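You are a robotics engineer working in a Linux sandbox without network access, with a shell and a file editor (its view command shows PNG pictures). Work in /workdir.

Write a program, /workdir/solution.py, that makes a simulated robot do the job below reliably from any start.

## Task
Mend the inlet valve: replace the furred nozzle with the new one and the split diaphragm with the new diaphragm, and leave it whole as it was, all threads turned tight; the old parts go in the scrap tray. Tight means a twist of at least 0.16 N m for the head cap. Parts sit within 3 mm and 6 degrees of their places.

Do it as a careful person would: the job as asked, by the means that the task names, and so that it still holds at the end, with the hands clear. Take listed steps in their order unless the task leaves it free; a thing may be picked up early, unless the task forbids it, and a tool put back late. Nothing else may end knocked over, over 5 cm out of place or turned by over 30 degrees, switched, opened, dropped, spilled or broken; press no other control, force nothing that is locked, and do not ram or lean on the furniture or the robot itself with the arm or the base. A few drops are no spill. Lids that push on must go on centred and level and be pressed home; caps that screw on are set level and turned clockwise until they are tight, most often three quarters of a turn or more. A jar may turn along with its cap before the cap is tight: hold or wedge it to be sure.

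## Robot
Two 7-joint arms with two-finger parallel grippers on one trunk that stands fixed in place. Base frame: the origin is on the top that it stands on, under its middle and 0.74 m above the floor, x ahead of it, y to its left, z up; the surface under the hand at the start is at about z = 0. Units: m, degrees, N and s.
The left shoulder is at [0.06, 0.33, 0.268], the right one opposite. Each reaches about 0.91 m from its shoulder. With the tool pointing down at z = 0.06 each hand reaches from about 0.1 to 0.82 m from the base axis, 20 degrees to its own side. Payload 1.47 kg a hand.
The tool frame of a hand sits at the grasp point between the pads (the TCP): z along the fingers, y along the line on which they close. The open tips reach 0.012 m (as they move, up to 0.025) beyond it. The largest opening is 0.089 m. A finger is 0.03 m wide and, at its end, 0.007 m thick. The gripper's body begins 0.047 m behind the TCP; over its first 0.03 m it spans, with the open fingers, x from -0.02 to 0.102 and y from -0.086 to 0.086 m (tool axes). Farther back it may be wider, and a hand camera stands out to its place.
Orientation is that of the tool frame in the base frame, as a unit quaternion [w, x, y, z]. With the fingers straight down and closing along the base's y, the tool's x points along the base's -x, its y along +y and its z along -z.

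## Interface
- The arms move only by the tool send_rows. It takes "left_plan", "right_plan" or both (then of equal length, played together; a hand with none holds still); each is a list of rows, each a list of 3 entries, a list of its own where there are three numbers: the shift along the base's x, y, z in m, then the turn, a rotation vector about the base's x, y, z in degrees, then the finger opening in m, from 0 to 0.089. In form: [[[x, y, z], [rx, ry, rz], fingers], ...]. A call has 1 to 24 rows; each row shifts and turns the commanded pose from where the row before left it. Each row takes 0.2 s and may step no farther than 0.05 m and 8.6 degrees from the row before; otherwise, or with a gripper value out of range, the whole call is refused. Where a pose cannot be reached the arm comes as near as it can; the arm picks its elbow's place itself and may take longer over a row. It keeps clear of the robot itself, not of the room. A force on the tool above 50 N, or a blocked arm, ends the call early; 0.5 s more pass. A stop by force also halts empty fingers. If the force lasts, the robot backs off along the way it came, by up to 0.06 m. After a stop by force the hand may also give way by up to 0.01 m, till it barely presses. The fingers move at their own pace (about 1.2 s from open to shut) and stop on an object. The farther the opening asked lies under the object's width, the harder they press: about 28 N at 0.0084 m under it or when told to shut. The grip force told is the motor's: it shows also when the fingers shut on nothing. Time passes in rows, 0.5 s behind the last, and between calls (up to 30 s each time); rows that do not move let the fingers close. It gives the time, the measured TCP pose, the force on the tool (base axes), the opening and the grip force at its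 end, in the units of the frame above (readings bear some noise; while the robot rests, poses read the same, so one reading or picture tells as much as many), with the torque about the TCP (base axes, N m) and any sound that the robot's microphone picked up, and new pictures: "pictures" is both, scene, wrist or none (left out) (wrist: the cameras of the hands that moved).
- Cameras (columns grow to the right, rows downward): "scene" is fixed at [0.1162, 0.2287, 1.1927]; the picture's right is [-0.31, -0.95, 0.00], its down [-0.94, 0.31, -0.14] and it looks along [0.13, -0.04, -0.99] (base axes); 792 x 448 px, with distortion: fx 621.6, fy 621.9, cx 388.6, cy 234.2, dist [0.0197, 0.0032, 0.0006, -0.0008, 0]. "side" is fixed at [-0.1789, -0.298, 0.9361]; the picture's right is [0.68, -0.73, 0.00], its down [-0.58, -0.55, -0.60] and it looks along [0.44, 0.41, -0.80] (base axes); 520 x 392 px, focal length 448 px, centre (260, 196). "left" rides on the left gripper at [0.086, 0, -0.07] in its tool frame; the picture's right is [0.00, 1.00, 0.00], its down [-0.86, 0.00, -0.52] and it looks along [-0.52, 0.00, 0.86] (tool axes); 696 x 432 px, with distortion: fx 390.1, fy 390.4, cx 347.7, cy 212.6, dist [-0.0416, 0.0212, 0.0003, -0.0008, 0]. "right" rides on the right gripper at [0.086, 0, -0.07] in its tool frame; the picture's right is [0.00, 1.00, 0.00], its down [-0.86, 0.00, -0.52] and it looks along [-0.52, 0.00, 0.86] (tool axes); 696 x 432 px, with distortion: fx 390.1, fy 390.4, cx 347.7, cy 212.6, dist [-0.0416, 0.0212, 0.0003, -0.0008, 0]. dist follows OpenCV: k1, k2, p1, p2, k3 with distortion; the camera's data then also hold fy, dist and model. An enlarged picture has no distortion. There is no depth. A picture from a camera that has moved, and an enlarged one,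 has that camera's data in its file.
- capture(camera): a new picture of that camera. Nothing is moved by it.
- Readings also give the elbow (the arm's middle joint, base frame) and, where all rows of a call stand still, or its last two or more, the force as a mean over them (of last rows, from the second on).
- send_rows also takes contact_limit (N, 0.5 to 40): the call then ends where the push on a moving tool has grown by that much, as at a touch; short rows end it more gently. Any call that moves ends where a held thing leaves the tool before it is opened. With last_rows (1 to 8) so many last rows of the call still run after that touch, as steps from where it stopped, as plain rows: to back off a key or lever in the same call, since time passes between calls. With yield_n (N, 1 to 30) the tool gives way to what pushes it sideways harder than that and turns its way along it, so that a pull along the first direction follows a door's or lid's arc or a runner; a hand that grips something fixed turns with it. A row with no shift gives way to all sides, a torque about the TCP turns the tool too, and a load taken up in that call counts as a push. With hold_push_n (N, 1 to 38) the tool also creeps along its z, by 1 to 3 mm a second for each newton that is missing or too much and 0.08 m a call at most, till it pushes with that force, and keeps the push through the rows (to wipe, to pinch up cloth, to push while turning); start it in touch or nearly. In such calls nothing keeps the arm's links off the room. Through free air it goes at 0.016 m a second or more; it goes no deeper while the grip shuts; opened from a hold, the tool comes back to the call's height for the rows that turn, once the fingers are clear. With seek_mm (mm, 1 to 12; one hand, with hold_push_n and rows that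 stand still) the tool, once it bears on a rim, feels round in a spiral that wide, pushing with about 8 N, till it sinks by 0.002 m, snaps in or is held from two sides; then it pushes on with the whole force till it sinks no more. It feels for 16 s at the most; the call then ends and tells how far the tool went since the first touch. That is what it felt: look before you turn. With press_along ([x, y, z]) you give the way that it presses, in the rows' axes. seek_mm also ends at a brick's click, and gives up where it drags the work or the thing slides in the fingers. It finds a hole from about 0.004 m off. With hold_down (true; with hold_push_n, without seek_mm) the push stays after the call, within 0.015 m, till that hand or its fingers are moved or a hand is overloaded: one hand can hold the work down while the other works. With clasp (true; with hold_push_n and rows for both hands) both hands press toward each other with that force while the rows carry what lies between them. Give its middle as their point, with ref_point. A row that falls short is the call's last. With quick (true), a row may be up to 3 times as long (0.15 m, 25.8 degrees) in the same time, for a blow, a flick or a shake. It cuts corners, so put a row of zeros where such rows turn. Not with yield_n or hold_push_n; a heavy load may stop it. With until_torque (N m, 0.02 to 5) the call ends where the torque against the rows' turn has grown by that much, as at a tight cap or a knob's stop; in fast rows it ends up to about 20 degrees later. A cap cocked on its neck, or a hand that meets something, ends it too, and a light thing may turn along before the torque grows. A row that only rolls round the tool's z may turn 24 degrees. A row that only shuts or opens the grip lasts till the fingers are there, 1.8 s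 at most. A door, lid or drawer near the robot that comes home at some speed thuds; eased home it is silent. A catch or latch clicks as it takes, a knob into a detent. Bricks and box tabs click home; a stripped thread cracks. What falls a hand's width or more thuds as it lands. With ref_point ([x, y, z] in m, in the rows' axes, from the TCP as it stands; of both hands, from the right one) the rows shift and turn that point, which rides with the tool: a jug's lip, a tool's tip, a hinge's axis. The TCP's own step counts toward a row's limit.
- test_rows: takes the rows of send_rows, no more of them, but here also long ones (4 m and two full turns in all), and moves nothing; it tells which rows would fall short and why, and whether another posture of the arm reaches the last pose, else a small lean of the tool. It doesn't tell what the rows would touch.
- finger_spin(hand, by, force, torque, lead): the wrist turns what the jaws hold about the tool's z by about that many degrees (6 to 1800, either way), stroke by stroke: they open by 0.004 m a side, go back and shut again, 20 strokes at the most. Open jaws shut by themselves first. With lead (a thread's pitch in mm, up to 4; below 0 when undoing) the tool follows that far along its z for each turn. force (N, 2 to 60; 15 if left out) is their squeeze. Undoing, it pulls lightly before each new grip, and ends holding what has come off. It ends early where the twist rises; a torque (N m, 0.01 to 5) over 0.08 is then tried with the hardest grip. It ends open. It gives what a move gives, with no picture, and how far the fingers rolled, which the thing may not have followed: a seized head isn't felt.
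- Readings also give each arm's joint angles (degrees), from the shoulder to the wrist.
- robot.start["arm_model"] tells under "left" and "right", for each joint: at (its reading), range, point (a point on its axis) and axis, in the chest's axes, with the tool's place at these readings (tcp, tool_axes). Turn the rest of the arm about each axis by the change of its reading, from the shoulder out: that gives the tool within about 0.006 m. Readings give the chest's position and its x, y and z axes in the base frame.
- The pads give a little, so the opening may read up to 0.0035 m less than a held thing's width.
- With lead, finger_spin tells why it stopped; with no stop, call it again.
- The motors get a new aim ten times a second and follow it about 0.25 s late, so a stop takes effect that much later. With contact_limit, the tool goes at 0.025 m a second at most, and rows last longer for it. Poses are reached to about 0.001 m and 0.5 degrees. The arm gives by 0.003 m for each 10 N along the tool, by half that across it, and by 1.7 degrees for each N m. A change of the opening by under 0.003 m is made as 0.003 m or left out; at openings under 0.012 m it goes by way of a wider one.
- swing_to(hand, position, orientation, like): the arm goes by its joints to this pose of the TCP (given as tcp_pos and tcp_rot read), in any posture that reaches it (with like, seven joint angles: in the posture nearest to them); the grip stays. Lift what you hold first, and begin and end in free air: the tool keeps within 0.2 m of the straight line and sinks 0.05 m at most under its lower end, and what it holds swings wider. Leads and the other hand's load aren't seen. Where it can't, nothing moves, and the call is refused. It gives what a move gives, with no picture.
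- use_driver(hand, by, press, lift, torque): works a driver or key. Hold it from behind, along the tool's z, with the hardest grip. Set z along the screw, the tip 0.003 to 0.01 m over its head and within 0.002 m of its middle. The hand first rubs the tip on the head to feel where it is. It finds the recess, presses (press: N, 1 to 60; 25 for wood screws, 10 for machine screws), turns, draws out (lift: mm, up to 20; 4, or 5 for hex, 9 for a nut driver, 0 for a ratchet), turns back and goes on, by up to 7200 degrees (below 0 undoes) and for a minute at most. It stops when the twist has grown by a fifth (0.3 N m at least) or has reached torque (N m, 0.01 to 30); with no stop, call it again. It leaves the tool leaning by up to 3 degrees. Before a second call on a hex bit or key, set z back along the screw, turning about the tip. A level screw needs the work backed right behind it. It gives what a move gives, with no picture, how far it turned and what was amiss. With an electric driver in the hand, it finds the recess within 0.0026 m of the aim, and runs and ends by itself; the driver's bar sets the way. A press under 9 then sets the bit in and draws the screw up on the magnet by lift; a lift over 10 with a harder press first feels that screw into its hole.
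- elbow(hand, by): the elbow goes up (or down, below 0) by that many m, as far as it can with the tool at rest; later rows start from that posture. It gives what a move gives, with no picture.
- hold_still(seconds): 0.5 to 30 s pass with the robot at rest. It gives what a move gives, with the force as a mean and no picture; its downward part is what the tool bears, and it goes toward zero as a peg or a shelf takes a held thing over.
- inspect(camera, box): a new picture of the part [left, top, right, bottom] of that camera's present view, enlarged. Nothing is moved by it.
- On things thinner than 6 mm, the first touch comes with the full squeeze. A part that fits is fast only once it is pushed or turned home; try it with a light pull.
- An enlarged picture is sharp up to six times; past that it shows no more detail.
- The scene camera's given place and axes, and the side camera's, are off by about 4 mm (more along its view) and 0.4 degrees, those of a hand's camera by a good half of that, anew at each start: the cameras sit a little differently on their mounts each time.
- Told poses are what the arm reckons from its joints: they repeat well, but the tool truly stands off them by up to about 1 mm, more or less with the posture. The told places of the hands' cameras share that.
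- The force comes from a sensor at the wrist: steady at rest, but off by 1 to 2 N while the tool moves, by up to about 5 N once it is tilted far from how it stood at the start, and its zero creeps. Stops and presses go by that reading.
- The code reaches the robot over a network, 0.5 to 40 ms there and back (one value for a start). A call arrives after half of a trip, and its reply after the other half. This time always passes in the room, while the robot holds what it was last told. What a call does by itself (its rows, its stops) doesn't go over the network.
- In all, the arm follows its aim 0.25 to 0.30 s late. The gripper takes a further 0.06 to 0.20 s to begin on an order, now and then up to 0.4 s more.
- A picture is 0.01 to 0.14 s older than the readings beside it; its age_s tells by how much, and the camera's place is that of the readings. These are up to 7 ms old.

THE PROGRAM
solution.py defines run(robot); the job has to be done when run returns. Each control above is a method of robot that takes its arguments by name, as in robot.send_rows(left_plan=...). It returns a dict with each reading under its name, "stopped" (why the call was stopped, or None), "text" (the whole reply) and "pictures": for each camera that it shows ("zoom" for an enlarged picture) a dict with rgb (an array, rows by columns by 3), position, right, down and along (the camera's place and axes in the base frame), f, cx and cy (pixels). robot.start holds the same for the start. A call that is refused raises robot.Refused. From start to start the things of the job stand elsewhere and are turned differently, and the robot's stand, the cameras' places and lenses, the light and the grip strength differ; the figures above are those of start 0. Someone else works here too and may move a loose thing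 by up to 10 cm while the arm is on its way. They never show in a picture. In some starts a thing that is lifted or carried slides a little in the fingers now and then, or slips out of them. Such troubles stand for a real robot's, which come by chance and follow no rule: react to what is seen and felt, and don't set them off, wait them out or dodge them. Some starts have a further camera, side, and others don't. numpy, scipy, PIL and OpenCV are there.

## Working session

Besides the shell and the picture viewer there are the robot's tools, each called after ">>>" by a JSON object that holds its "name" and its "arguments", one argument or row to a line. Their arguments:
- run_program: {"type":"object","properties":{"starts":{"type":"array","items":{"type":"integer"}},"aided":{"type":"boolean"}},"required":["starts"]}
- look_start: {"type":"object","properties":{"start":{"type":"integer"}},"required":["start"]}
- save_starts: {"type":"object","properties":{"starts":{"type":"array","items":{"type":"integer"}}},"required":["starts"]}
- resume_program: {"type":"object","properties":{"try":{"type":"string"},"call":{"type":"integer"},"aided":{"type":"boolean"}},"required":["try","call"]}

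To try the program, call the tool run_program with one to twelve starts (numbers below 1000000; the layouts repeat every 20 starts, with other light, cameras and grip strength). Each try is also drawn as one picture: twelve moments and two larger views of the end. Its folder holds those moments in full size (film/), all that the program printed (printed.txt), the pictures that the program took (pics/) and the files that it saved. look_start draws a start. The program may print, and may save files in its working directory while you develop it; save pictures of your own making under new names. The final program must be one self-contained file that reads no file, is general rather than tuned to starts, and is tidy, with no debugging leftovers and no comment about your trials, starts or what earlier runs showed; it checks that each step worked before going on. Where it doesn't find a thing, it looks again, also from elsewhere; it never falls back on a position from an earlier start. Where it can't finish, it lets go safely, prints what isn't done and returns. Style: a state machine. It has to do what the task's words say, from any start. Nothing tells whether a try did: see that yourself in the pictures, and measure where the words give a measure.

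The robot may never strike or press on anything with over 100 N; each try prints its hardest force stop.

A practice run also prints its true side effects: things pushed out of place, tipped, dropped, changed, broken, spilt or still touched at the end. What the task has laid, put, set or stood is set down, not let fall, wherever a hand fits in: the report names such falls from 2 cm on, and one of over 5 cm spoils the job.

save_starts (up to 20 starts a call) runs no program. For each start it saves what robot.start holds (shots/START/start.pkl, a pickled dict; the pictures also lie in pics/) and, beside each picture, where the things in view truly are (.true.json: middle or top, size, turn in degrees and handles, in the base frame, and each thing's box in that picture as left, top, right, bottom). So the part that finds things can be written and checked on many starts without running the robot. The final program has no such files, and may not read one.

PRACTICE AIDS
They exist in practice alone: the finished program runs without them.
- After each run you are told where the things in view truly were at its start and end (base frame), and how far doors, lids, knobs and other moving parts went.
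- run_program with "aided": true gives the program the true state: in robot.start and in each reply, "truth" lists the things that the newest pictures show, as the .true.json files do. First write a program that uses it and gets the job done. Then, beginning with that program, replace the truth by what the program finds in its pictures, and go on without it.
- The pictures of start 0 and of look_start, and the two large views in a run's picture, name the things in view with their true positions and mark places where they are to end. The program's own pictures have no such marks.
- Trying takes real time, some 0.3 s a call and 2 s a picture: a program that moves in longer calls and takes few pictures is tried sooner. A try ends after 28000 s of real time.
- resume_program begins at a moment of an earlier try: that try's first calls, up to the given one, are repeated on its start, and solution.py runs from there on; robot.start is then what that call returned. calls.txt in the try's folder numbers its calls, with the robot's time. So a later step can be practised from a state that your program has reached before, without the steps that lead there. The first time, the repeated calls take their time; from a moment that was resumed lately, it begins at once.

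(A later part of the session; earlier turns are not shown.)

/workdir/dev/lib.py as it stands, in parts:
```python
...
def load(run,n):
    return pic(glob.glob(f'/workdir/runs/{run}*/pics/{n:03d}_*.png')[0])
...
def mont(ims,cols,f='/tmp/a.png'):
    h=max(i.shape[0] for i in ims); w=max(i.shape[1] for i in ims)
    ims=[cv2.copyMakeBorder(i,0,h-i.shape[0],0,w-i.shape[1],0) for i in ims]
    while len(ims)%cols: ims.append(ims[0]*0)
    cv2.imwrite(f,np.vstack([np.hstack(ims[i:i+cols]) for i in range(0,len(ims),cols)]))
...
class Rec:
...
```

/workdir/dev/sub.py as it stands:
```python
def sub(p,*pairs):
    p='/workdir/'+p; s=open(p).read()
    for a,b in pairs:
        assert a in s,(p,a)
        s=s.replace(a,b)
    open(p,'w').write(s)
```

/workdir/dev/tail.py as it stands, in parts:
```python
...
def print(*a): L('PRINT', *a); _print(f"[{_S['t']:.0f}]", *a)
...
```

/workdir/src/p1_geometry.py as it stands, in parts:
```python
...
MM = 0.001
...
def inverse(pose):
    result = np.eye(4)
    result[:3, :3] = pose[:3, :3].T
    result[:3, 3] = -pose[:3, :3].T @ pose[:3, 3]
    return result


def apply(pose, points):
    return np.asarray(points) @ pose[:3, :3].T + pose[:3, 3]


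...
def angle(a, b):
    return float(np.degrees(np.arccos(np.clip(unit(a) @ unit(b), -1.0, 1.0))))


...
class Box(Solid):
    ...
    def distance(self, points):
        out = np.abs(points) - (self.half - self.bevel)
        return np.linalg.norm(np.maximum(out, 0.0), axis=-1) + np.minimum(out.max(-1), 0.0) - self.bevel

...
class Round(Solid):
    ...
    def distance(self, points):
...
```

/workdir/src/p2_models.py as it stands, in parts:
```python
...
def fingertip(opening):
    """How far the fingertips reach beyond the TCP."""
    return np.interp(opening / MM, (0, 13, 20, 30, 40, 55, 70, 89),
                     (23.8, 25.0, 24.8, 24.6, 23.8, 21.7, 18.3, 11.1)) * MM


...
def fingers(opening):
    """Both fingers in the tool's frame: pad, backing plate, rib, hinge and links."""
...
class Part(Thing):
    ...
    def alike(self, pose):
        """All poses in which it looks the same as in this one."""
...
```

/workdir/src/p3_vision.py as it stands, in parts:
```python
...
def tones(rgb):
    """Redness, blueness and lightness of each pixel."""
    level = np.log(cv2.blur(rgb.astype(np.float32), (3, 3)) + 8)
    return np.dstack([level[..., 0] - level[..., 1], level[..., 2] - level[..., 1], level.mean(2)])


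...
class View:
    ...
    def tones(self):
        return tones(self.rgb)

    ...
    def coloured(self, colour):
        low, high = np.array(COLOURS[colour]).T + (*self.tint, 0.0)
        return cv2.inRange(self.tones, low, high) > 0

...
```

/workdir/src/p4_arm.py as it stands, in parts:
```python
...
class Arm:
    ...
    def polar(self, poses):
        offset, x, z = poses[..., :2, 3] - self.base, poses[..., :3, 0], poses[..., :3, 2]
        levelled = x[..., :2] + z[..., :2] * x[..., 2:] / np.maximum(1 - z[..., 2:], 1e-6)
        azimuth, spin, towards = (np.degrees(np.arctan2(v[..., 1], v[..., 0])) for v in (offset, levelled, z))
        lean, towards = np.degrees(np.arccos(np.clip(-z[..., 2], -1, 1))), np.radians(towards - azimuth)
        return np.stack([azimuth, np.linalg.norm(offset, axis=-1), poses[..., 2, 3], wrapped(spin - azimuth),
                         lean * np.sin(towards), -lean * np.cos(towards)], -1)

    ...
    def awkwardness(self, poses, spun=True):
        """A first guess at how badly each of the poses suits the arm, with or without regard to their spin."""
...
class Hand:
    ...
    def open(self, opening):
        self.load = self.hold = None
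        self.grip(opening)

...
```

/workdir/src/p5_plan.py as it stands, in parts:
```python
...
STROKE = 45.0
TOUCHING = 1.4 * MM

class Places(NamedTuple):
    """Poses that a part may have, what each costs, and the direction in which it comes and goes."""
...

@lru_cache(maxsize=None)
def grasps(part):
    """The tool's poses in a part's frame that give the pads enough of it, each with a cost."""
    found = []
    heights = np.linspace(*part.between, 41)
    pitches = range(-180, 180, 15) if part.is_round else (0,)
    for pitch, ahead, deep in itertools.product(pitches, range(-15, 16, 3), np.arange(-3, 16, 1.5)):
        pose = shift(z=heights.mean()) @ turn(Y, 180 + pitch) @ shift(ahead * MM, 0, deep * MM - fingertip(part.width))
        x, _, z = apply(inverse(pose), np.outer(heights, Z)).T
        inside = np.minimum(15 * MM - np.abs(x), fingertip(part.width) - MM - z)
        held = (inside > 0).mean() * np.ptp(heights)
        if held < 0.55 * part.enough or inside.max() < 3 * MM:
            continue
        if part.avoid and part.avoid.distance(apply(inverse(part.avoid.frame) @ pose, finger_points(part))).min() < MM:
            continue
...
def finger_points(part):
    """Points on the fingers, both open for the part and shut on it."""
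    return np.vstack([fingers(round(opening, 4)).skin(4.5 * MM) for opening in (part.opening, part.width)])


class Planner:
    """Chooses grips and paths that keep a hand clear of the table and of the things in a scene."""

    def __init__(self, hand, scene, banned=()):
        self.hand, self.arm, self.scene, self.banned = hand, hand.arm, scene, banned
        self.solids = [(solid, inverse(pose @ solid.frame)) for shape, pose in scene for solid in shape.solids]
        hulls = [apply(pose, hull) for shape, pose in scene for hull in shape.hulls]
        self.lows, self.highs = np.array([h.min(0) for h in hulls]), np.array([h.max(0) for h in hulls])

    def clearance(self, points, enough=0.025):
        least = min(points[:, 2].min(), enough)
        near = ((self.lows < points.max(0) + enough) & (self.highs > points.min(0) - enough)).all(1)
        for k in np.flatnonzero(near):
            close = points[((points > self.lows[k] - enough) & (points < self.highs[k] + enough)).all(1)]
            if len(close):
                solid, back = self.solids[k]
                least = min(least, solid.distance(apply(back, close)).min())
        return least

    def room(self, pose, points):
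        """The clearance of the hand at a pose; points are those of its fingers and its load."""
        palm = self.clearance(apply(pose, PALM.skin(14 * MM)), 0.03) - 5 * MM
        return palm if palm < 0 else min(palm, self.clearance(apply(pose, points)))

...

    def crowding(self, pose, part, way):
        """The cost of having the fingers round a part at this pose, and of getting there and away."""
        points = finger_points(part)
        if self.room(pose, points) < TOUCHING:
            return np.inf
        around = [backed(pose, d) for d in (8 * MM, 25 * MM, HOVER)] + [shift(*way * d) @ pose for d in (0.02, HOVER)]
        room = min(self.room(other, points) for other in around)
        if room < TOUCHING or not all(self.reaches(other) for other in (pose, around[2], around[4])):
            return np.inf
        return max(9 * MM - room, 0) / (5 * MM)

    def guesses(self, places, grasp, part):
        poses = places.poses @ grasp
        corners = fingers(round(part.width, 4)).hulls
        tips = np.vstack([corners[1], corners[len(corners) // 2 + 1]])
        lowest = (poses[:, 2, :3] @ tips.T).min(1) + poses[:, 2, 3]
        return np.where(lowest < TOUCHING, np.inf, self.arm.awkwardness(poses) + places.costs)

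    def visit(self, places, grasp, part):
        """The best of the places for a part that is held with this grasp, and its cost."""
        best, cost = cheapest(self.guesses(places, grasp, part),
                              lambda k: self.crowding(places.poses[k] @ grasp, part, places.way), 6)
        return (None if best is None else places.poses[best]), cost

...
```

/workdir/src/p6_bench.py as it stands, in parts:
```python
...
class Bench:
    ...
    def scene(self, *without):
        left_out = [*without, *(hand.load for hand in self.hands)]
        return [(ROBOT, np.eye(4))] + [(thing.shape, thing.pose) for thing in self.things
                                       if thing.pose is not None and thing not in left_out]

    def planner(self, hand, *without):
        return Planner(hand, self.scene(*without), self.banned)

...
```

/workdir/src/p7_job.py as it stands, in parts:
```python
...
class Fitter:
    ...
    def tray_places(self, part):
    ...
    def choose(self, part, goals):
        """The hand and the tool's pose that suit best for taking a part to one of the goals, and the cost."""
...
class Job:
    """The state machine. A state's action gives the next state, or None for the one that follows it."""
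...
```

```bash
cd /workdir && ls runs && cat dev/lg.sh && dev/lg.sh 016_start24 "== SURVEY" 120 220
```

```text
002_start0
003_start0
004_start0
005_start0
006_start0
007_start0
008_start0
009_start0
010_start1
010_start12
010_start15
010_start18
010_start22
010_start3
010_start5
010_start7
011_start0
011_start1
011_start2
011_start3
011_start4
011_start5
011_start6
011_start7
011_start8
011_start9
012_start10
012_start11
012_start12
012_start13
012_start14
012_start15
012_start16
012_start17
012_start18
012_start19
013_start15
014_start15
014_start4
015_start15
015_start4
016_start24
016_start25
#!/bin/bash
# usage: lg.sh run from-pattern lines
sed -n "/${2:-.}/,\$p" /workdir/runs/$1/log.txt | sed 's/merit -1.00 //; s/  */ /g; s/az,spin,lean/a/; s/ -\?0\.\([] ]\)/ 0\1/g' | cut -c1-${4:-190} | head -${3:-50}
 0.0 c0 0s == SURVEY
 21.2 c16 1s calibrate left #0 sup 0.84 share 0.91 moved [ 1. -1.7 -0.2 0 -0. 0.1] [ 7.8 -19.6]
 41.6 c30 2s calibrate right #1 sup 0.87 share 0.85 moved [-1. -2.1 -2.1 0 -0.1 -0.1] [ 16.1 -25.2]
 41.6 c30 11s locate valve True [330.4 -74.9] valve err [0.4 0.1] yaw -0.77
 41.6 c30 17s locate leaflet True [611.1 154.3] 
 41.6 c30 22s locate scrap tray True [ 245.2 -446.2] 
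 41.6 c30 26s locate spares block True [198.1 -29.1] 
 41.6 c30 26s find new nozzle
 41.6 c30 26s examine new nozzle [ 448.9 -142.6 8. ]
 76.4 c38 28s examined new nozzle True #26 sup 0.55 share 1.00 merit 0.42 moved [-0.1 -0.1 -0.3 0.7 15. 0 ] err [ 0.1 -0.9 9.6] tilt 179/0 yaw 29.8|121/-139.0
 76.4 c38 28s find new diaphragm
 76.4 c38 28s examine new diaphragm [386.6 155.2 6.5]
 88.8 c46 31s examined new diaphragm True #36 sup 0.81 share 1.00 merit 0.81 moved [-0.5 1.2 0 0. 0 0. ] err [-0.6 0.2 -0.5] tilt 0/0 yaw -179.7|0/53.0
 88.8 c46 31s == PULL_PIN
 88.8 c46 33s choose pivot pin cost 2.05 right p=[ 300.1 -134.5 197.5] a=[ 39. -40. 0 0.] hold [26. 0 20.5] pitch 90
 97.9 c50 33s sight_seat pivot pin #37 sup 0.68 share 0.81 moved [ 0.1 -0.2 0 0. 0 0. ] valve err [ 0.5 -0.1] yaw -0.77
 102.6 c53 33s closed pivot pin w=12.9 F=[ 0.1 -0.1 0.1]
 105.2 c54 34s place right p=[325.4 58.7 26.9] a=[56. 79. 0 -0.]
 111.9 c58 34s sight_load pivot pin #38 sup 0.84 share 1.00 moved [ 0.1 0 0.5 0 4.7 0 ] err [ 1.2 -1.7 0 ] tilt 85/93 yaw 135.3|135/45.0 | before err [ 1.3 -1.7 0.5] tilt 90/93 yaw -126.3|135/45.0
 116.3 c60 34s feel True left [ 0.2 -0.1 3.4] F [-0.1 -0.1 0.5] right p=[324.4 59.8 28.8] a=[56. 79. -4. 1.]
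 120.2 c64 34s sight_part pivot pin #39 sup 0.96 share 1.00 merit 0.96 moved [1.2 1.7 0 0. 0 0.4] err [ 0.2 -1.3 -0.6] tilt 90/90 yaw 135.4|135/45.0
 120.2 c64 34s == LIFT_FLOAT
 120.2 c64 34s choose float arm cost 0.72 right p=[ 328.5 -222.1 153.3] a=[22. 67. 0 0.] hold [49. 0 6.2] pitch 0
 126.0 c68 35s sight_seat float arm #40 sup 0.88 share 0.62 moved [ 0.9 -0.3 0 0. 0 0. ] valve err [ 1.3 -0.4] yaw -0.77
 130.8 c71 35s closed float arm w=53.8 F=[0.1 0 0.7]
 132.6 c72 35s place right p=[ 492.6 -322.4 43.3] a=[ 1. 59. 0 0.]
 136.6 c76 35s sight_load float arm #41 sup 0.90 share 0.51 moved [ 0.1 -0.1 -2.1 0 1.4 0 ] err [-0.5 -0.5 2.3] tilt 1/0 yaw -119.8|-123/-120.0 | before err [-0.5 -0.7 0.2] tilt 0/0 yaw -119.8|90/-120.0
 140.9 c78 35s feel True left [-0.1 0.5 6. ] F [0.1 0 0.4] right p=[ 492.6 -322. 44.4] a=[ 1. 59. -1. 1.]
 144.9 c82 35s sight_part float arm #42 sup 0.94 share 0.73 merit 0.94 moved [-0.4 -0.4 0 0. 0 -0. ] err [-0.4 -1.4 0.1] tilt 0/0 yaw -120.0|0/-120.0
 144.9 c82 35s == UNSCREW_CAP
 151.7 c86 37s sight_seat head cap #43 sup 0.84 share 1.00 moved [-1.6 -0.3 0 0. 0 0. ] valve err [-0.2 -0.6] yaw -0.77
 159.3 c92 37s closed head cap w=50.7 F=[-1.4 1.2 0.9]
 283.4 c183 38s == LIFT_CAP
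 283.4 c183 43s choose head cap cost 1.50 right p=[329.8 -75.6 154.2] a=[43. 2. 0 0.] hold [0. 0 2.2] pitch 0
 292.8 c187 43s sight_seat head cap #44 sup 0.78 share 1.00 moved [-0.2 -0.2 0 0. 0 0. ] valve err [-0.5 -0.8] yaw -0.77
 297.6 c190 43s closed head cap w=50.7 F=[-0.7 0.5 0.3]
 300.3 c191 43s place right p=[ 454. -490. 31.8] a=[-22. -7. 0 0.]
 307.1 c195 44s sight_load head cap #45 sup 0.80 share 0.86 moved [ 0.4 0 0.1 0 -0.4 0 ] err [-1. 0.7 -0.1] tilt 0/0 yaw -75.1|130/-75.0 | before err [-1. 0.7 -0.1] tilt 0/0 yaw -75.1|130/-75.0
 311.8 c197 44s feel True left [ 0.1 -1.1 3.8] F [0.1 0.1 0.2] right p=[ 454.1 -491.1 31.6] a=[-22. -7. 0 -0.]
 315.8 c201 44s sight_part head cap #46 sup 0.81 share 1.00 merit 0.77 moved [ 0.6 -1.2 0 0. 0 0. ] err [-1.4 -0.2 0.6] tilt 0/0 yaw -75.0|0/-75.0
 315.8 c201 44s == SCRAP_DIAPHRAGM
 315.8 c201 58s choose split diaphragm cost 0.94 right p=[327.7 -77.6 173.9] a=[43. 2. 0 15.] hold [ 9.4 0 24.9] pitch 15
 335.6 c205 58s sight_seat split diaphragm #47 sup 0.89 share 0.92 moved [-0.2 0.1 0 0. 0 0. ] valve err [-0.6 -0.7] yaw -0.77
 340.9 c208 58s closed split diaphragm w=10.5 F=[-0.1 0.3 0.2]
 342.3 c209 58s place right p=[ 273.9 -466.8 36.9] a=[-33. 3. -1. 15.]
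 349.6 c214 58s sight_load split diaphragm #48 sup 0.39 share 0.72 moved [-0.1 -0.1 -3.4 0 -8.5 0 ] err [ 0.4 -0.6 2.9] tilt 8/0 yaw -75.4|-28/-164.0 | before err [-0.3 -0.3 -0.4] tilt 0/0 yaw -75.1|80/-164.0
 353.4 c216 58s feel True left [-0.4 0.1 9.4] F [0.1 0.1 0.3] right p=[ 269.9 -464.7 38.3] a=[-33. 3. 0 6.]
 357.3 c220 58s sight_part split diaphragm #49 sup 0.91 share 1.00 merit 0.58 moved [-1.1 0.5 0 0. 0 0. ] err [-0.9 0.5 -0.5] tilt 0/0 yaw -75.0|0/-164.0
 357.3 c220 58s == LIFT_RING
 357.3 c220 60s choose seat ring cost 1.07 right p=[329.4 -75.7 152.4] a=[43. 2. 0 0.] hold [ 0 0. 19.4] pitch 0
 365.4 c224 60s sight_seat seat ring #50 sup 0.77 share 0.93 moved [-0.6 0.2 0 0. 0 0. ] valve err [-1.2 -0.5] yaw -0.77
 370.6 c227 60s closed seat ring w=38.6 F=[ 0 -0.1 0 ]
 372.6 c228 61s place right p=[ 370. -595.1 30.4] a=[-41. -4. 0 0.]
 380.7 c233 61s sight_load seat ring #51 sup 0.70 share 0.98 moved [-0.1 0.1 0 0. 1.2 0 ] err [-0.6 0.4 -0.3] tilt 0/0 yaw -89.5|-25/-179.0 | before err [-0.6 0.4 -0.3] tilt 0/0 yaw -89.5|-25/-179.0
 385.5 c235 61s feel True left [-0.1 0.5 3.6] F [0.1 0.1 0.5] right p=[ 369.9 -594.6 30. ] a=[-40. -3. 0 0.]
 389.3 c239 61s sight_part seat ring #52 sup 0.88 share 1.00 merit 0.70 moved [-0.5 0.4 0 0. 0 -0. ] err [-1.5 0.4 0 ] tilt 0/0 yaw -90.0|0/-179.0
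 389.3 c239 61s == SCRAP_NOZZLE
 389.3 c239 64s choose furred nozzle cost 12.00 
 389.3 c239 67s choose furred nozzle cost 12.00 
 389.3 c239 69s choose furred nozzle cost 12.00 
 389.3 c239 69s last fit #52 sup 0.88 share 1.00 merit 0.70 moved [-0.5 0.4 0 0. 0 -0. ]
 389.3 c239 69s PRINT Could not put the furred nozzle in the tray: no grip suits the furred nozzle as it lies.
 389.3 c239 69s == SCRAP_NOZZLE
 389.3 c239 72s choose furred nozzle cost 12.00 
 389.3 c239 76s choose furred nozzle cost 12.00 
 389.3 c239 78s choose furred nozzle cost 12.00 
 389.3 c239 78s last fit #52 sup 0.88 share 1.00 merit 0.70 moved [-0.5 0.4 0 0. 0 -0. ]
 389.3 c239 78s PRINT Could not put the furred nozzle in the tray: no grip suits the furred nozzle as it lies.
 389.3 c239 78s == SCRAP_NOZZLE
 389.3 c239 81s choose furred nozzle cost 12.00 
 389.3 c239 84s choose furred nozzle cost 12.00 
 389.3 c239 87s choose furred nozzle cost 12.00 
 389.3 c239 87s last fit #52 sup 0.88 share 1.00 merit 0.70 moved [-0.5 0.4 0 0. 0 -0. ]
 389.3 c239 87s PRINT Could not put the furred nozzle in the tray: no grip suits the furred nozzle as it lies.
 389.3 c239 87s == SCRAP_NOZZLE
 389.3 c239 90s choose furred nozzle cost 12.00 
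 389.3 c239 94s choose furred nozzle cost 12.00 
 389.3 c239 97s choose furred nozzle cost 12.00 
 389.3 c239 97s last fit #52 sup 0.88 share 1.00 merit 0.70 moved [-0.5 0.4 0 0. 0 -0. ]
 389.3 c239 97s PRINT Could not put the furred nozzle in the tray: no grip suits the furred nozzle as it lies.
 389.3 c239 97s == SCRAP_NOZZLE
 389.3 c239 100s choose furred nozzle cost 12.00 
 389.3 c239 104s choose furred nozzle cost 12.00 
 389.3 c239 107s choose furred nozzle cost 12.00 
 389.3 c239 107s last fit #52 sup 0.88 share 1.00 merit 0.70 moved [-0.5 0.4 0 0. 0 -0. ]
 389.3 c239 107s PRINT Could not put the furred nozzle in the tray: no grip suits the furred nozzle as it lies.
 389.3 c239 107s == SCRAP_NOZZLE
 389.3 c239 110s choose furred nozzle cost 12.00 
 389.3 c239 113s choose furred nozzle cost 12.00 
 389.3 c239 115s choose furred nozzle cost 12.00 
 389.3 c239 115s last fit #52 sup 0.88 share 1.00 merit 0.70 moved [-0.5 0.4 0 0. 0 -0. ]
 389.3 c239 115s PRINT Could not put the furred nozzle in the tray: no grip suits the furred nozzle as it lies.
 389.3 c239 115s PRINT Not done: put the furred nozzle in the tray; fit the new nozzle; fit the seat ring; fit the new diaphragm; set the head cap on; tighten the head cap; fit the float arm; push the pivot pin in; check
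```

```bash
cd /workdir && cat dev/lib.py && cat dev/v.py && cat dev/sub.py && cat dev/t14.py
```

```text
import sys, json, glob, pickle, time, os
import numpy as np, cv2
src=''.join(open(f).read() for f in sorted(glob.glob('/workdir/src/p[1-9]*.py')))
exec(compile(src,'solution','exec'),globals())
np.set_printoptions(precision=2,suppress=True,linewidth=170)
def pic(f):
    c=json.load(open(f[:-4]+'.json')); c['rgb']=cv2.imread(f)[:,:,::-1].copy(); return c
def load(run,n):
    return pic(glob.glob(f'/workdir/runs/{run}*/pics/{n:03d}_*.png')[0])
def draw(view,scene,sc=1.0,gamma=1.0,occ=None):
    im=(255*(view.rgb[:,:,::-1]/255.)**gamma).astype(np.uint8)
    im=cv2.resize(im,None,fx=sc,fy=sc,interpolation=cv2.INTER_CUBIC)
    for shape,pose in scene:
        m=apply(pose,shape.middle)
        try: p,_=shape.edges(apply(inverse(pose),view.eye),max(5/sc/view.scale(m),0.0002))
        except ValueError: continue
        p=apply(pose,p); ok=view.shows(p,scene if occ is None else occ)
        for u,v in (view.project(p[ok])+0.5)*sc-0.5:
            cv2.circle(im,(int(u*16),int(v*16)),10,(0,255,0),-1,cv2.LINE_AA,4)
    return im
def mont(ims,cols,f='/tmp/a.png'):
    h=max(i.shape[0] for i in ims); w=max(i.shape[1] for i in ims)
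    ims=[cv2.copyMakeBorder(i,0,h-i.shape[0],0,w-i.shape[1],0) for i in ims]
    while len(ims)%cols: ims.append(ims[0]*0)
    cv2.imwrite(f,np.vstack([np.hstack(ims[i:i+cols]) for i in range(0,len(ims),cols)]))
def rel(a,b):
    return np.r_[(b[:3,3]-a[:3,3])*1000,turn_between(a,b)]
def survey_dir(n): return f'/workdir/runs/{"011" if n<10 else "012"}_start{n}'
def truth(n):
    T={}
    for f in glob.glob(f'/workdir/shots/{n}/pics/*.true.json'):
        for t in json.load(open(f))['things']:
            if 'centre' in t or t['name'] not in T: T[t['name']]=t
    return T
NOM=shift(0.086,0,-0.070)@turn(Y,-31.13)@turn(Z,90)
TOLD={'left':shift(0.0857,0.0003,-0.0702)@turn(Y,-31.13)@turn(Z,90),'right':shift(0.0857,0.0003,-0.0707)@turn(Y,-31.13)@turn(Z,90)}
_m={}
def mount(n,h):
    if (n,h) not in _m:
        fs=sorted(glob.glob(f'{survey_dir(n)}/pics/*_{h}.png'))[:3]
        f=Fit(fingers(0.0888),np.eye(4),[View(pic(x),NOM) for x in fs],(8,8,8,.3,.3,.3))
        _m[n,h]=inverse(f.pose)@NOM
    return _m[n,h]
def cview(p,n,h,g=None):
    tcp=View(p).pose@inverse(TOLD[h])
    v=View(p,tcp@mount(n,h),[] if g is None else [(fingers(g),tcp)]); v.tcp=tcp
    return v
def escore(view,shape,pose,scene,sig_mm):
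    m=apply(pose,shape.middle); sc=view.scale(m)
    p,t=shape.edges(apply(inverse(pose),view.eye),max(4/sc,0.0005))
    if not len(p): return 0
    p,t=apply(pose,p),t@pose[:3,:3].T
    ok=view.shows(p,list(scene)+[(shape,pose)]); p,t=p[ok],t[ok]
    if len(p)<3: return 0
    px=view.project(p); a=unit(view.project(p+1e-4*t)-px); n=np.column_stack([-a[:,1],a[:,0]])
    d=np.column_stack([2*n[:,0]**2-1,2*n.prod(1)])
    s=max(0.8,sig_mm*MM*sc); o=np.arange(-np.ceil(3*s),np.ceil(3*s)+1)
    f=sample(view.edges,px[:,None]+o[:,None]*n[:,None])
    e=np.maximum(2*np.einsum('nmi,ni->nm',f,d)-np.hypot(f[...,0],f[...,1]),0)
    return (np.minimum((e*np.exp(-.5*(o/s)**2)).sum(1),0.8)-0.25).sum()
def tune(make,P,items,sweeps=((0.8,1.0),(0.4,0.4),(0.25,0.15)),slack=(2,2,2,.3,.3,.3),fixed=()):
    """items: list of [view,pose,scene]"""
    for sig,st in sweeps:
        for it in items:
            if slack: it[1]=Fit(make(**P),it[1],[it[0]],it[3] if len(it)>3 else slack,it[2]).pose
        for k in P:
            if k in fixed: continue
            vals=P[k]+st*np.arange(-3,4)
            sc=[sum(escore(it[0],make(**{**P,k:x}),it[1],it[2],sig) for it in items) for x in vals]
            P[k]=round(float(vals[np.argmax(np.array(sc)-0.01*np.abs(np.arange(-3,4)))]),2)
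        print(P,round(max(sc)),flush=True)
    return P
_truth=truth
def truth(n):
    T=_truth(n)
    for k,nm,x,y,a in ((0,'leaflet',.519,.473,-89),(0,'spares block',.267,.379,-100),(6,'leaflet',.521,.479,-74),(2,'spares block',.172,.263,-117),(4,'spares block',.198,-.029,-95),(5,'spares block',.267,.333,-66),(11,'spares block',.294,.161,-89),(12,'spares block',.305,.164,-81),(15,'spares block',.189,.075,-127),(16,'spares block',.233,.2,-63),(18,'spares block',.266,.246,-63)):
        if k==n: T[nm]={'centre':[x,y,0],'yaw':a}
    if 'centre' not in T['scrap tray']: T['scrap tray']['centre']=T['scrap tray']['top']
    return T
def tpose(t): return shift(*t['centre'][:2])@turn(Z,t['yaw'])
def sviews(n):
    out=[]
    for h in ('left','right'):
        for f in sorted(glob.glob(f'{survey_dir(n)}/pics/*_{h}.png'))[:3]: out.append(cview(pic(f),n,h,0.0888))
    return out

def tinted(vs):
    for grp in (vs[:len(vs)//2],vs[len(vs)//2:]):
        t=np.median(np.vstack([v.tones[v.unscreened][::7] for v in grp]),0)[:2]
        for v in grp: v.tint=t
    return vs

def _mk(enc):
    out=[]
    for n,d in enc:
        o=object.__new__({'Box':Box,'Round':Round}[n]); o.__dict__.update(d); out.append(o)
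    return Shape(*out)
class Rec:
    def __init__(s,run):
        s.d=sorted(glob.glob(f'/workdir/runs/{run}*'))[-1] if not run.startswith('/') else run
        s.f=pickle.load(open(s.d+'/fits.pkl','rb'))
        kf=s.d+'/keys.pkl'
        if not os.path.exists(kf): pickle.dump({int(cv2.imread(f).sum()):f for f in glob.glob(s.d+'/pics/*.png')},open(kf,'wb'))
        s.keys=pickle.load(open(kf,'rb'))
    def __getitem__(s,k):
        r=dict(s.f[k]); r['shape']=_mk(r['shape']); r['scene']=[(_mk(x),q) for x,q in r['scene']]
        r['views']=[View(pic(s.keys[v['key']]),v['pose'],[(_mk(x),q) for x,q in v['screen']],v['tint']) for v in r['views']]
        r['frame']=np.eye(4); r['frame'][:3,:3]=r['axes']
        return r
def show(r,pose=None,sc=0.6,gamma=0.7,tag=''):
    out=[]
    for v in r['views']:
        sp=[(r['shape'],r['pose'] if pose is None else pose)]
        im=draw(v,sp,sc,gamma,sp+r['scene']); cv2.putText(im,tag,(3,14),0,0.5,(0,255,255),1); out.append(im)
    return out
exec(open('/workdir/dev/lib.py').read())
ims=[]; R=None
for a in sys.argv[1:]:
    if '_' in a: R=Rec(a)
    else: r=R[int(a)]; ims+=show(r,tag=f"{R.d[-8:]} #{a} t={r['t']} {r['support']:.2f}")
mont(ims,4 if len(ims)>3 else len(ims))
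def sub(p,*pairs):
    p='/workdir/'+p; s=open(p).read()
    for a,b in pairs:
        assert a in s,(p,a)
        s=s.replace(a,b)
    open(p,'w').write(s)
exec(open('/workdir/dev/lib.py').read())
class R: pass
ims=[]
for n in map(int,sys.argv[1:]):
    r=R(); r.start=pickle.load(open(f'shots/{n}/start.pkl','rb'))
    B=Bench(r); T=truth(n); T['valve']={'centre':T['head cap']['centre'],'yaw':0}; vs=tinted(sviews(n)); vs=[vs[i] for i in (1,2,4,5)]
    row=[]; t0=time.time()
    B.valve.shape=WHOLE_VALVE
    sg=B.sighting; log=[]
    def s2(*a,**k):
        f=sg(*a,**k); log.append(f'{f.support:.2f}/{f.merit:.2f}'); return f
    B.sighting=s2
    for th in (B.valve,B.leaflet,B.tray,B.block):
        log.clear(); ok=B.locate(th,vs)
        e=rel(tpose(T[th.name]),th.pose)[[0,1,5]].round(1) if ok and th.name in T else ok
        row.append(f"{th.name[:7]} {e} {' '.join(log)}")
    B.map_table(vs)
    for p in (B.new_nozzle,B.new_diaphragm):
        c=B.candidates(p,vs); row.append(f"{p.name} {[round(length(x[:2]-T[p.name]['centre'][:2])*1000) for x in c]}")
    print(n,f'{time.time()-t0:.0f}s',' | '.join(row),flush=True)
    cv2.imwrite(f'/tmp/bare{n:02d}.png',B.bare.astype(np.uint8).T[::-1,::-1]*255)
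```

```bash
cd /workdir && python3 dev/v.py 016_start24 22 23 24 25 26 && dev/lg.sh 016_start25 "== SURVEY" 16 220
```

```text
 0.0 c0 0s == SURVEY
 21.0 c16 1s calibrate left #0 sup 0.89 share 0.91 moved [-0.3 2.2 1.4 0.1 0 -0. ] [ 6.8 -19.8]
 41.9 c30 2s calibrate right #1 sup 0.88 share 0.93 moved [-0. -1.1 1.6 0.1 0 0.1] [ 7.1 -20.8]
 41.9 c30 11s locate valve True [329.9 175.8] valve err [-0.1 0.8] yaw -0.24
 41.9 c30 16s locate leaflet True [640.1 433.5] 
 41.9 c30 21s locate scrap tray True [ 242.9 -194.9] 
 41.9 c30 24s locate spares block True [266.2 333.7] 
 41.9 c30 24s find new nozzle
 41.9 c30 24s examine new nozzle [249. 85.1 8. ]
 80.9 c40 29s examined new nozzle True #30 sup 0.68 share 1.00 merit 0.68 moved [-1.8 0 0. 0 0. 0 ] err [0.2 0.3 1.4] tilt 1/0 yaw 179.9|173/165.0
 80.9 c40 29s find new diaphragm
 80.9 c40 29s examine new diaphragm [417. 258.4 6.5]
 127.3 c56 33s examined new diaphragm True #40 sup 0.93 share 1.00 merit 0.93 moved [ 0 -0.2 0 0. 0 0. ] err [-0.3 0.2 -0.5] tilt 0/0 yaw -150.5|0/127.0
 127.3 c56 33s == PULL_PIN
 127.3 c56 36s choose pivot pin cost 1.97 left p=[300.2 115.9 197.5] a=[-42. 41. 0 0.] hold [26. 0 20.5] pitch 90
 138.3 c60 36s sight_seat pivot pin #41 sup 0.85 share 0.65 moved [ 0.2 -0.7 0 0. 0 0. ] valve err [0.1 0.1] yaw -0.24
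```

View /tmp/a.png

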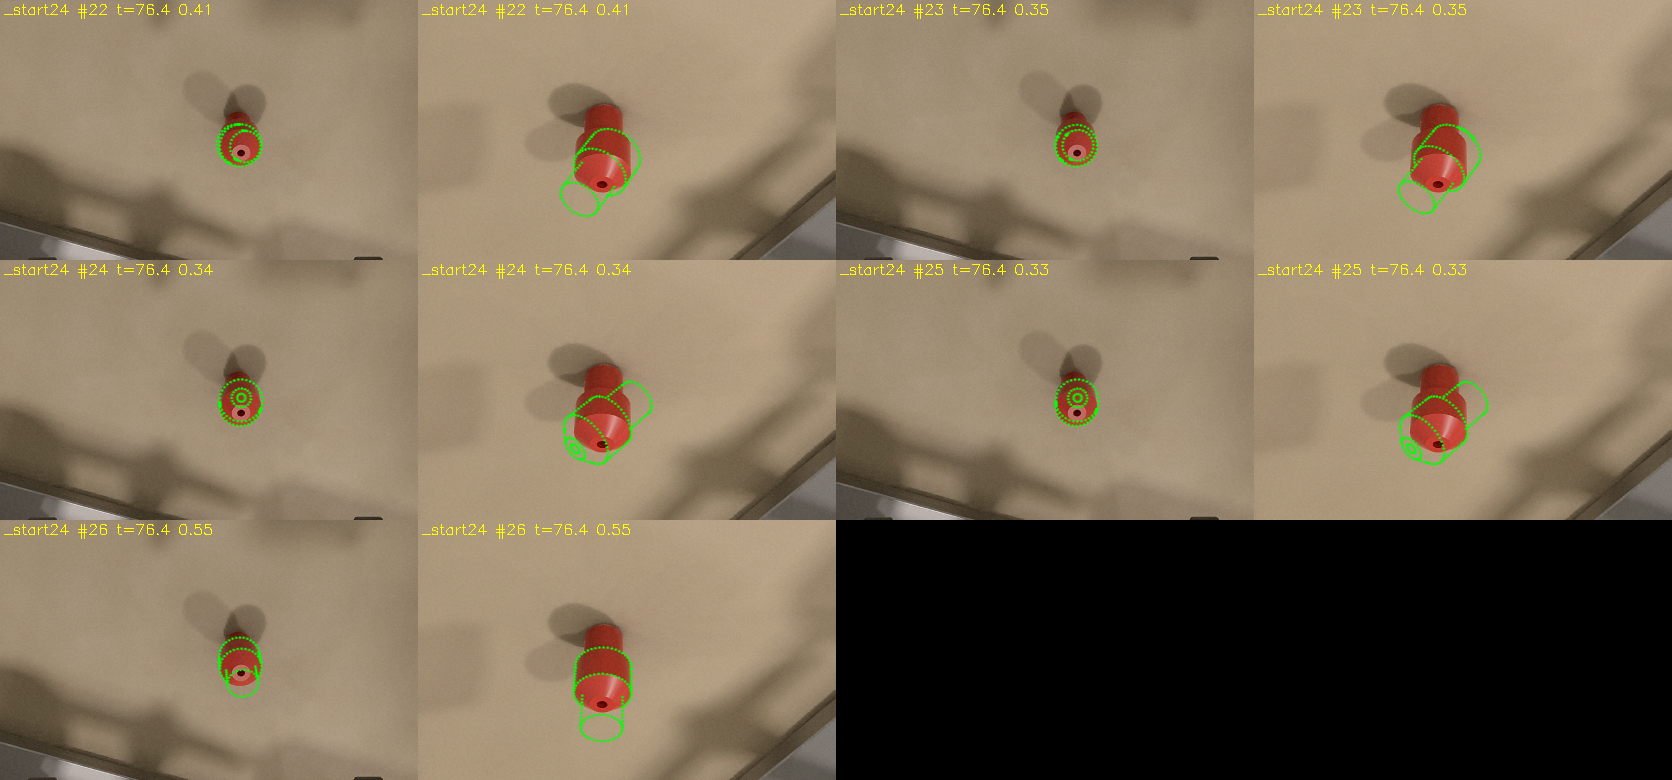

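```bash
cd /workdir && cat > dev/t20.py <<'E'
exec(open('/workdir/dev/lib.py').read())
R=Rec('016_start24'); r=R[22]; ims=[]
for v in r['views']:
    m=v.coloured('red'); im=v.rgb[:,:,::-1].copy(); ims.append(im.copy()); im[m]=(0,255,0); ims.append(im)
    print(v.tint, v.tones[215,400], v.tones[180,310], v.tones[200,310], v.tones[240,310])
mont(ims,2)
E
python3 dev/t20.py
```

```text
[ 0.16 -0.25] [ 1.28 -0.31  3.77] [ 0.17 -0.27  4.68] [ 0.19 -0.25  4.7 ] [ 0.16 -0.27  4.73]
[ 0.16 -0.25] [ 0.17 -0.28  4.8 ] [ 1.33 -0.42  3.71] [ 1.31 -0.35  3.75] [ 1.39 -0.42  3.82]
```

View /tmp/a.png

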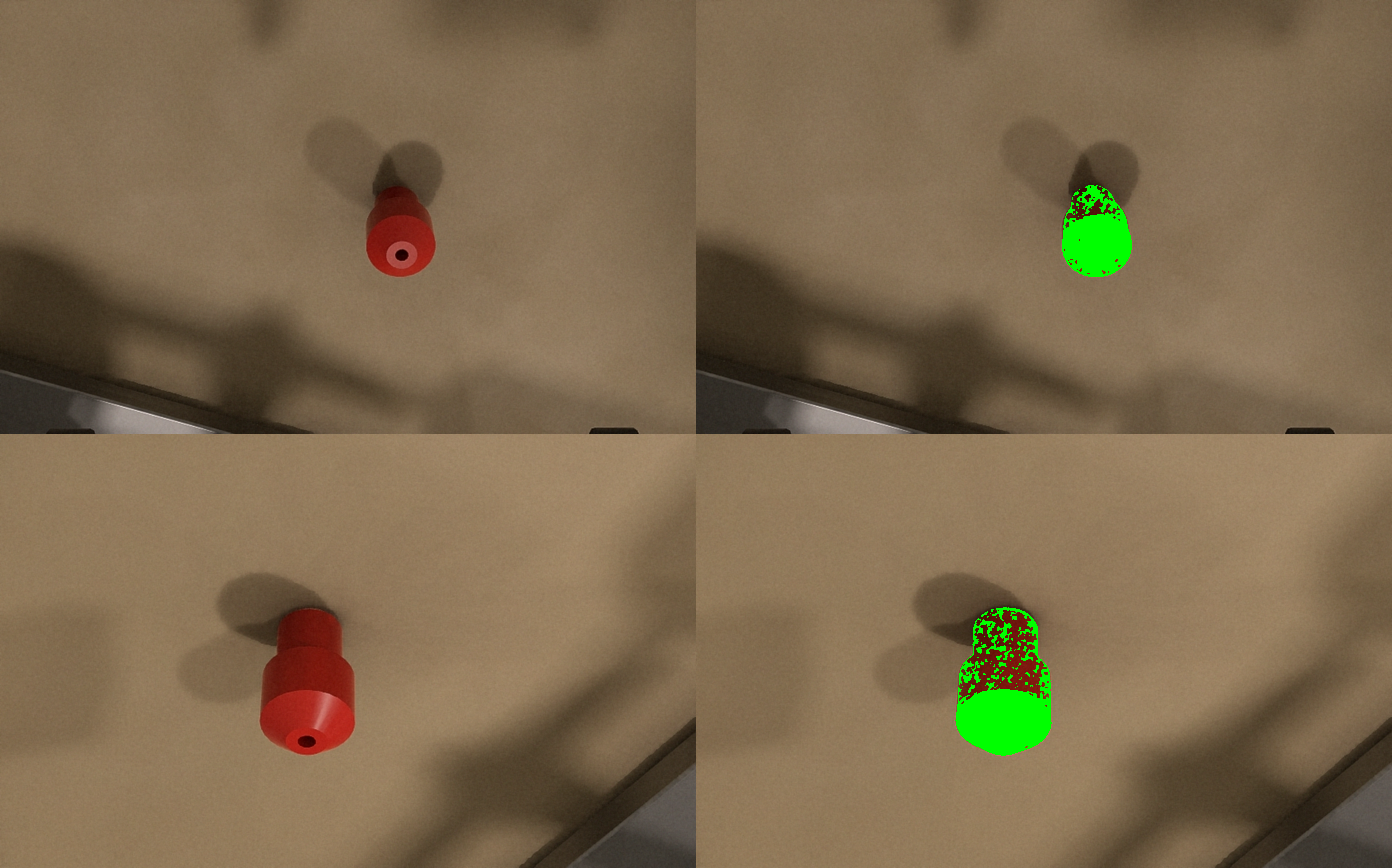

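```bash
cd /workdir && cat >> dev/lib.py <<'E'
def restore(run,state,k=0):
    d=pickle.load(open(sorted(glob.glob(f'/workdir/runs/{run}*'))[-1]+'/snaps.pkl','rb'))[state][k]
    class R: pass
    r=R(); r.start=d['start']; job=Job(r); b=job.bench; b.bare=d['bare']
    for t,x in zip(b.things+b.hands,d['things']+d['hands']): t.__dict__.update(x)
    for h in b.hands: h.pose=h.aim
    return job
E
cat > dev/t21.py <<'E'
exec(open('/workdir/dev/lib.py').read())
job=restore('016_start24','SCRAP_NOZZLE'); b=job.bench; f=job.fitter; p=b.old_nozzle
P,C=grasps(p); print(len(P))
pl=b.planner(b.hands[0],p)
pts=finger_points(p)
for g,c in sorted(zip(P,C),key=lambda x:x[1])[:400]:
    pose=p.pose@g
    if angle(pose[:3,2],-Z)<1: print(round(c,2), apply(inverse(g),[0,0,.0175])*1000, round(pl.room(pose,pts)*1000,2), apply(pose,pts)[:,2].min()*1000)
E
python3 dev/t21.py | head -40
```

```text
2078
0.03 [ 0.    0.   18.91] -1.6 124.5
0.04 [ 0.    0.   17.41] -2.0 123.0
0.04 [-0.    0.   15.91] -3.5 121.5
0.05 [-0.    0.   14.41] -5.0 120.0
0.06 [-0.    0.   12.91] -3.79 118.5
0.07 [-0.    0.   11.41] -5.0 117.0
0.08 [-0.    0.    9.91] -5.5 115.49999999999999
0.08 [ 3.    0.   18.91] -2.4 124.5
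0.08 [-3.    0.   18.91] -2.4 124.5
0.09 [ 3.    0.   17.41] -2.4 123.0
0.09 [-3.    0.   17.41] -2.4 123.0
0.1 [ 3.    0.   15.91] -3.5 121.5
0.1 [-3.    0.   15.91] -3.5 121.5
0.1 [ 3.    0.   14.41] -5.0 120.0
0.1 [-3.    0.   14.41] -5.0 120.0
0.11 [ 3.    0.   12.91] -3.79 118.5
0.11 [-3.    0.   12.91] -3.79 118.5
```

```bash
cd /workdir && python3 - <<'E'
exec(open('dev/sub.py').read())
sub('src/p5_plan.py',
('''        least = min(points[:, 2].min(), enough)
        near = ((self.lows < points.max(0) + enough) & (self.highs > points.min(0) - enough)).all(1)
        for k in np.flatnonzero(near):
            close = points[((points > self.lows[k] - enough) & (points < self.highs[k] + enough)).all(1)]
            if len(close):
                solid, back = self.solids[k]
                least = min(least, solid.distance(apply(back, close)).min())
        return least
''','''        """How far a set of points, or each of several sets, keeps from the table and the scene."""
        room, flat = np.minimum(points[..., 2], enough), points.reshape(-1, 3)
        near = ((self.lows < flat.max(0) + enough) & (self.highs > flat.min(0) - enough)).all(1)
        for k in np.flatnonzero(near):
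            close = ((points > self.lows[k] - enough) & (points < self.highs[k] + enough)).all(-1)
            if close.any():
                solid, back = self.solids[k]
                room[close] = np.minimum(room[close], solid.distance(apply(back, points[close])))
        return room.min(-1)
'''),
('''        poses = places.poses @ grasp
        corners = fingers(round(part.width, 4)).hulls
        tips = np.vstack([corners[1], corners[len(corners) // 2 + 1]])
        lowest = (poses[:, 2, :3] @ tips.T).min(1) + poses[:, 2, 3]
        return np.where(lowest < TOUCHING, np.inf, self.arm.awkwardness(poses) + places.costs)
''','''        """A quick estimate of what each of the places costs, by the arm's posture and the room at the fingertips."""
        poses = places.poses @ grasp
        costs = self.arm.awkwardness(poses) + places.costs
        best = np.argsort(costs)[:min(np.isfinite(costs).sum(), 40)]
        result = np.full(len(poses), np.inf)
        if len(best):
            tips = tip_points(part) @ poses[best, :3, :3].transpose(0, 2, 1) + poses[best, None, :3, 3]
            result[best] = costs[best] + crowding(self.clearance(tips, ROOMY))
        return result
'''),
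('''    def crowding(self, pose, part, way):
        """The cost of having the fingers round a part at this pose, and of getting there and away."""
        points = finger_points(part)
        if self.room(pose, points) < TOUCHING:
            return np.inf
''','''    def access(self, pose, part, way):
        """The cost of having the fingers round a part at this pose, and of getting there and away."""
        points = finger_points(part)
        if self.room(pose, points) < TOUCHING:
            return np.inf
'''),
('return max(9 * MM - room, 0) / (5 * MM)','return float(crowding(room))'),
('self.crowding(','self.access('),
('TOUCHING = 1.4 * MM','TOUCHING, ROOMY = 1.4 * MM, 9 * MM'),
('''class Planner:''','''@lru_cache(maxsize=None)
def tip_points(part):
    """A few points on the ends of the fingers, both open for the part and shut on it."""
    return np.array([(x * MM, side * (opening / 2 + y * MM), fingertip(opening) - z * MM)
                     for opening, y in ((part.width, 2), (part.opening, 7)) for side in (-1, 1)
                     for x, z in ((-16, 20), (-16, 0), (-6, 0), (6, 0), (16, 0), (16, 20))])


def crowding(room):
    """What it costs to work with so little room."""
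    return np.where(room < TOUCHING, np.inf, np.maximum(ROOMY - room, 0) / (5 * MM))


class Planner:'''),
)
E
cat > dev/t21.py <<'E'
exec(open('/workdir/dev/lib.py').read())
for run in sys.argv[1:]:
  for st,nm,goal in (('PULL_PIN','pin','table'),('LIFT_FLOAT','float','table'),('LIFT_CAP','cap','table'),('SCRAP_DIAPHRAGM','old_diaphragm','tray'),('LIFT_RING','ring','table'),('SCRAP_NOZZLE','old_nozzle','tray')):
    job=restore(run,st); b=job.bench; f=job.fitter; p=getattr(b,nm); t0=time.time()
    g=getattr(f,goal+'_places')(p); t1=time.time(); h,tool,c=f.choose(p,g)
    print(st,f'{t1-t0:.1f} {time.time()-t1:.1f}s',len(grasps(p)[0]),round(c,2),'' if tool is None else (h.side,h.arm.polar(tool),apply(inverse(tool),p.middle)*1000))
E
python3 dev/t21.py 016_start24
```

```text
PULL_PIN 0.3 3.0s 2345 3.85 ('right', array([ 39.51,   0.31,   0.2 , -40.29,  -0.  ,   0.  ]), array([29. ,  0. , 20.5]))
LIFT_FLOAT 0.2 0.1s 107 0.72 ('right', array([21.9 ,  0.29,  0.15, 67.33, -0.  ,  0.  ]), array([49.  , -0.  ,  6.24]))
LIFT_CAP 0.4 6.8s 2431 1.51 ('right', array([43.32,  0.37,  0.15,  1.68, -0.  ,  0.  ]), array([0.  , 0.  , 2.16]))
SCRAP_DIAPHRAGM 0.0 37.6s 99 12.0 
LIFT_RING 0.1 1.6s 2546 1.45 ('right', array([43.36,  0.37,  0.16,  1.64, -0.  ,  0.  ]), array([ 0.  ,  0.  , 22.38]))
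SCRAP_NOZZLE 0.0 8.8s 2078 3.07 ('right', array([43.49,  0.38,  0.15,  1.51, -0.4 , 14.99]), array([-4.96,  0.  , 27.28]))
```

```bash
cd /workdir && cat > dev/t22.py <<'E'
exec(open('/workdir/dev/lib.py').read())
job=restore('016_start24','SCRAP_DIAPHRAGM'); b=job.bench; f=job.fitter; p=b.old_diaphragm
g=f.tray_places(p); P,C=grasps(p); pl=b.planner(b.hands[0],p); st=Places(p.alike(p.pose))
for k in np.argsort(C)[:12]:
    t0=time.time(); a=pl.visit(st,P[k],p)[1]; t1=time.time(); c=pl.visit(g,P[k],p)[1]
    print(round(C[k],2),apply(inverse(P[k]),p.shape.middle)*1000,round(angle(P[k][:3,2],-Z)),pl.guesses(st,P[k],p).min(),pl.guesses(g,P[k],p).min(),a,c,t1-t0,time.time()-t1)
import cProfile
cProfile.run('pl.visit(g,P[np.argsort(C)[0]],p)',sort='cumtime')
E
python3 dev/t22.py | head -40 | cut -c1-170
```

```text
0.06 [ 0.    0.   23.41] 0 1.4018604946343978 0.8028487314408866 1.4018604946343978 inf 0.027082443237304688 0.6240899562835693
0.11 [ 3.    0.   23.41] 0 1.35795952900585 0.8028824276929943 1.35795952900585 inf 0.024160385131835938 0.6293890476226807
0.11 [-3.    0.   23.41] 0 1.357929404185629 0.8028158134114317 1.357929404185629 inf 0.023026227951049805 0.6252264976501465
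0.16 [ 6.    0.   23.41] 0 1.3603526515363857 0.8029169300755136 1.3603526515363857 inf 0.021464109420776367 0.6175200939178467
0.16 [-6.    0.   23.41] 0 1.3602923900575303 0.8027836469695611 1.3602923900575303 inf 0.021941423416137695 0.600919246673584
0.26 [13.5   0.   12.91] 90 inf inf inf inf 0.0005450248718261719 0.0009465217590332031
0.27 [13.5   0.   11.41] 90 inf inf inf inf 0.0001678466796875 0.0006887912750244141
0.27 [ 9.    0.   23.41] 0 1.4019068032358648 0.8029522678457712 1.4019068032358648 inf 0.023934364318847656 0.6174454689025879
0.27 [-9.    0.   23.41] 0 1.4018163814060551 0.8027522066812095 1.4018163814060551 inf 0.021454334259033203 0.6074070930480957
0.28 [13.5   0.    9.91] 90 inf inf inf inf 0.0002593994140625 0.0006902217864990234
0.37 [12.39  0.   23.36] 15 inf 1.1301517425795649 inf 1.1301517425795649 0.0007140636444091797 0.02708888053894043
0.37 [-12.39   0.    23.36] 15 inf 1.135131064658148 inf 1.3008110944257985 0.00081634521484375 0.4048168659210205
         129783 function calls (129583 primitive calls) in 0.726 seconds

   Ordered by: cumulative time

   ncalls  tottime  percall  cumtime  percall filename:lineno(function)
        1    0.000    0.000    0.726    0.726 {built-in method builtins.exec}
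        1    0.000    0.000    0.726    0.726 <string>:1(<module>)
        1    0.000    0.000    0.726    0.726 solution:1081(visit)
        1    0.001    0.001    0.724    0.724 solution:976(cheapest)
       40    0.001    0.000    0.723    0.018 solution:1084(<lambda>)
       40    0.003    0.000    0.723    0.018 solution:1059(access)
      240    0.003    0.000    0.420    0.002 solution:1047(room)
      481    0.113    0.000    0.376    0.001 solution:1036(clearance)
  521/321    0.001    0.000    0.306    0.001 {built-in method builtins.min}
      240    0.001    0.000    0.305    0.001 solution:1065(<genexpr>)
       80    0.000    0.000    0.296    0.004 solution:1066(<genexpr>)
       40    0.000    0.000    0.296    0.007 {built-in method builtins.all}
       40    0.001    0.000    0.295    0.007 solution:1052(reaches)
       40    0.021    0.001    0.295    0.007 solution:800(solve)
     6230    0.201    0.000    0.201    0.000 {method 'reduce' of 'numpy.ufunc' objects}
      280    0.040    0.000    0.125    0.000 solution:791(chain)
      642    0.021    0.000    0.086    0.000 solution:150(distance)
      280    0.032    0.000    0.080    0.000 solution:82(turn_between)
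     1363    0.002    0.000    0.079    0.000 {method 'max' of 'numpy.ndarray' objects}
     1363    0.001    0.000    0.078    0.000 _methods.py:41(_amax)
     3082    0.070    0.000    0.071    0.000 solution:48(apply)
     1811    0.001    0.000    0.062    0.000 _methods.py:66(_all)
     1251    0.002    0.000    0.062    0.000 {method 'all' of 'numpy.ndarray' objects}
```

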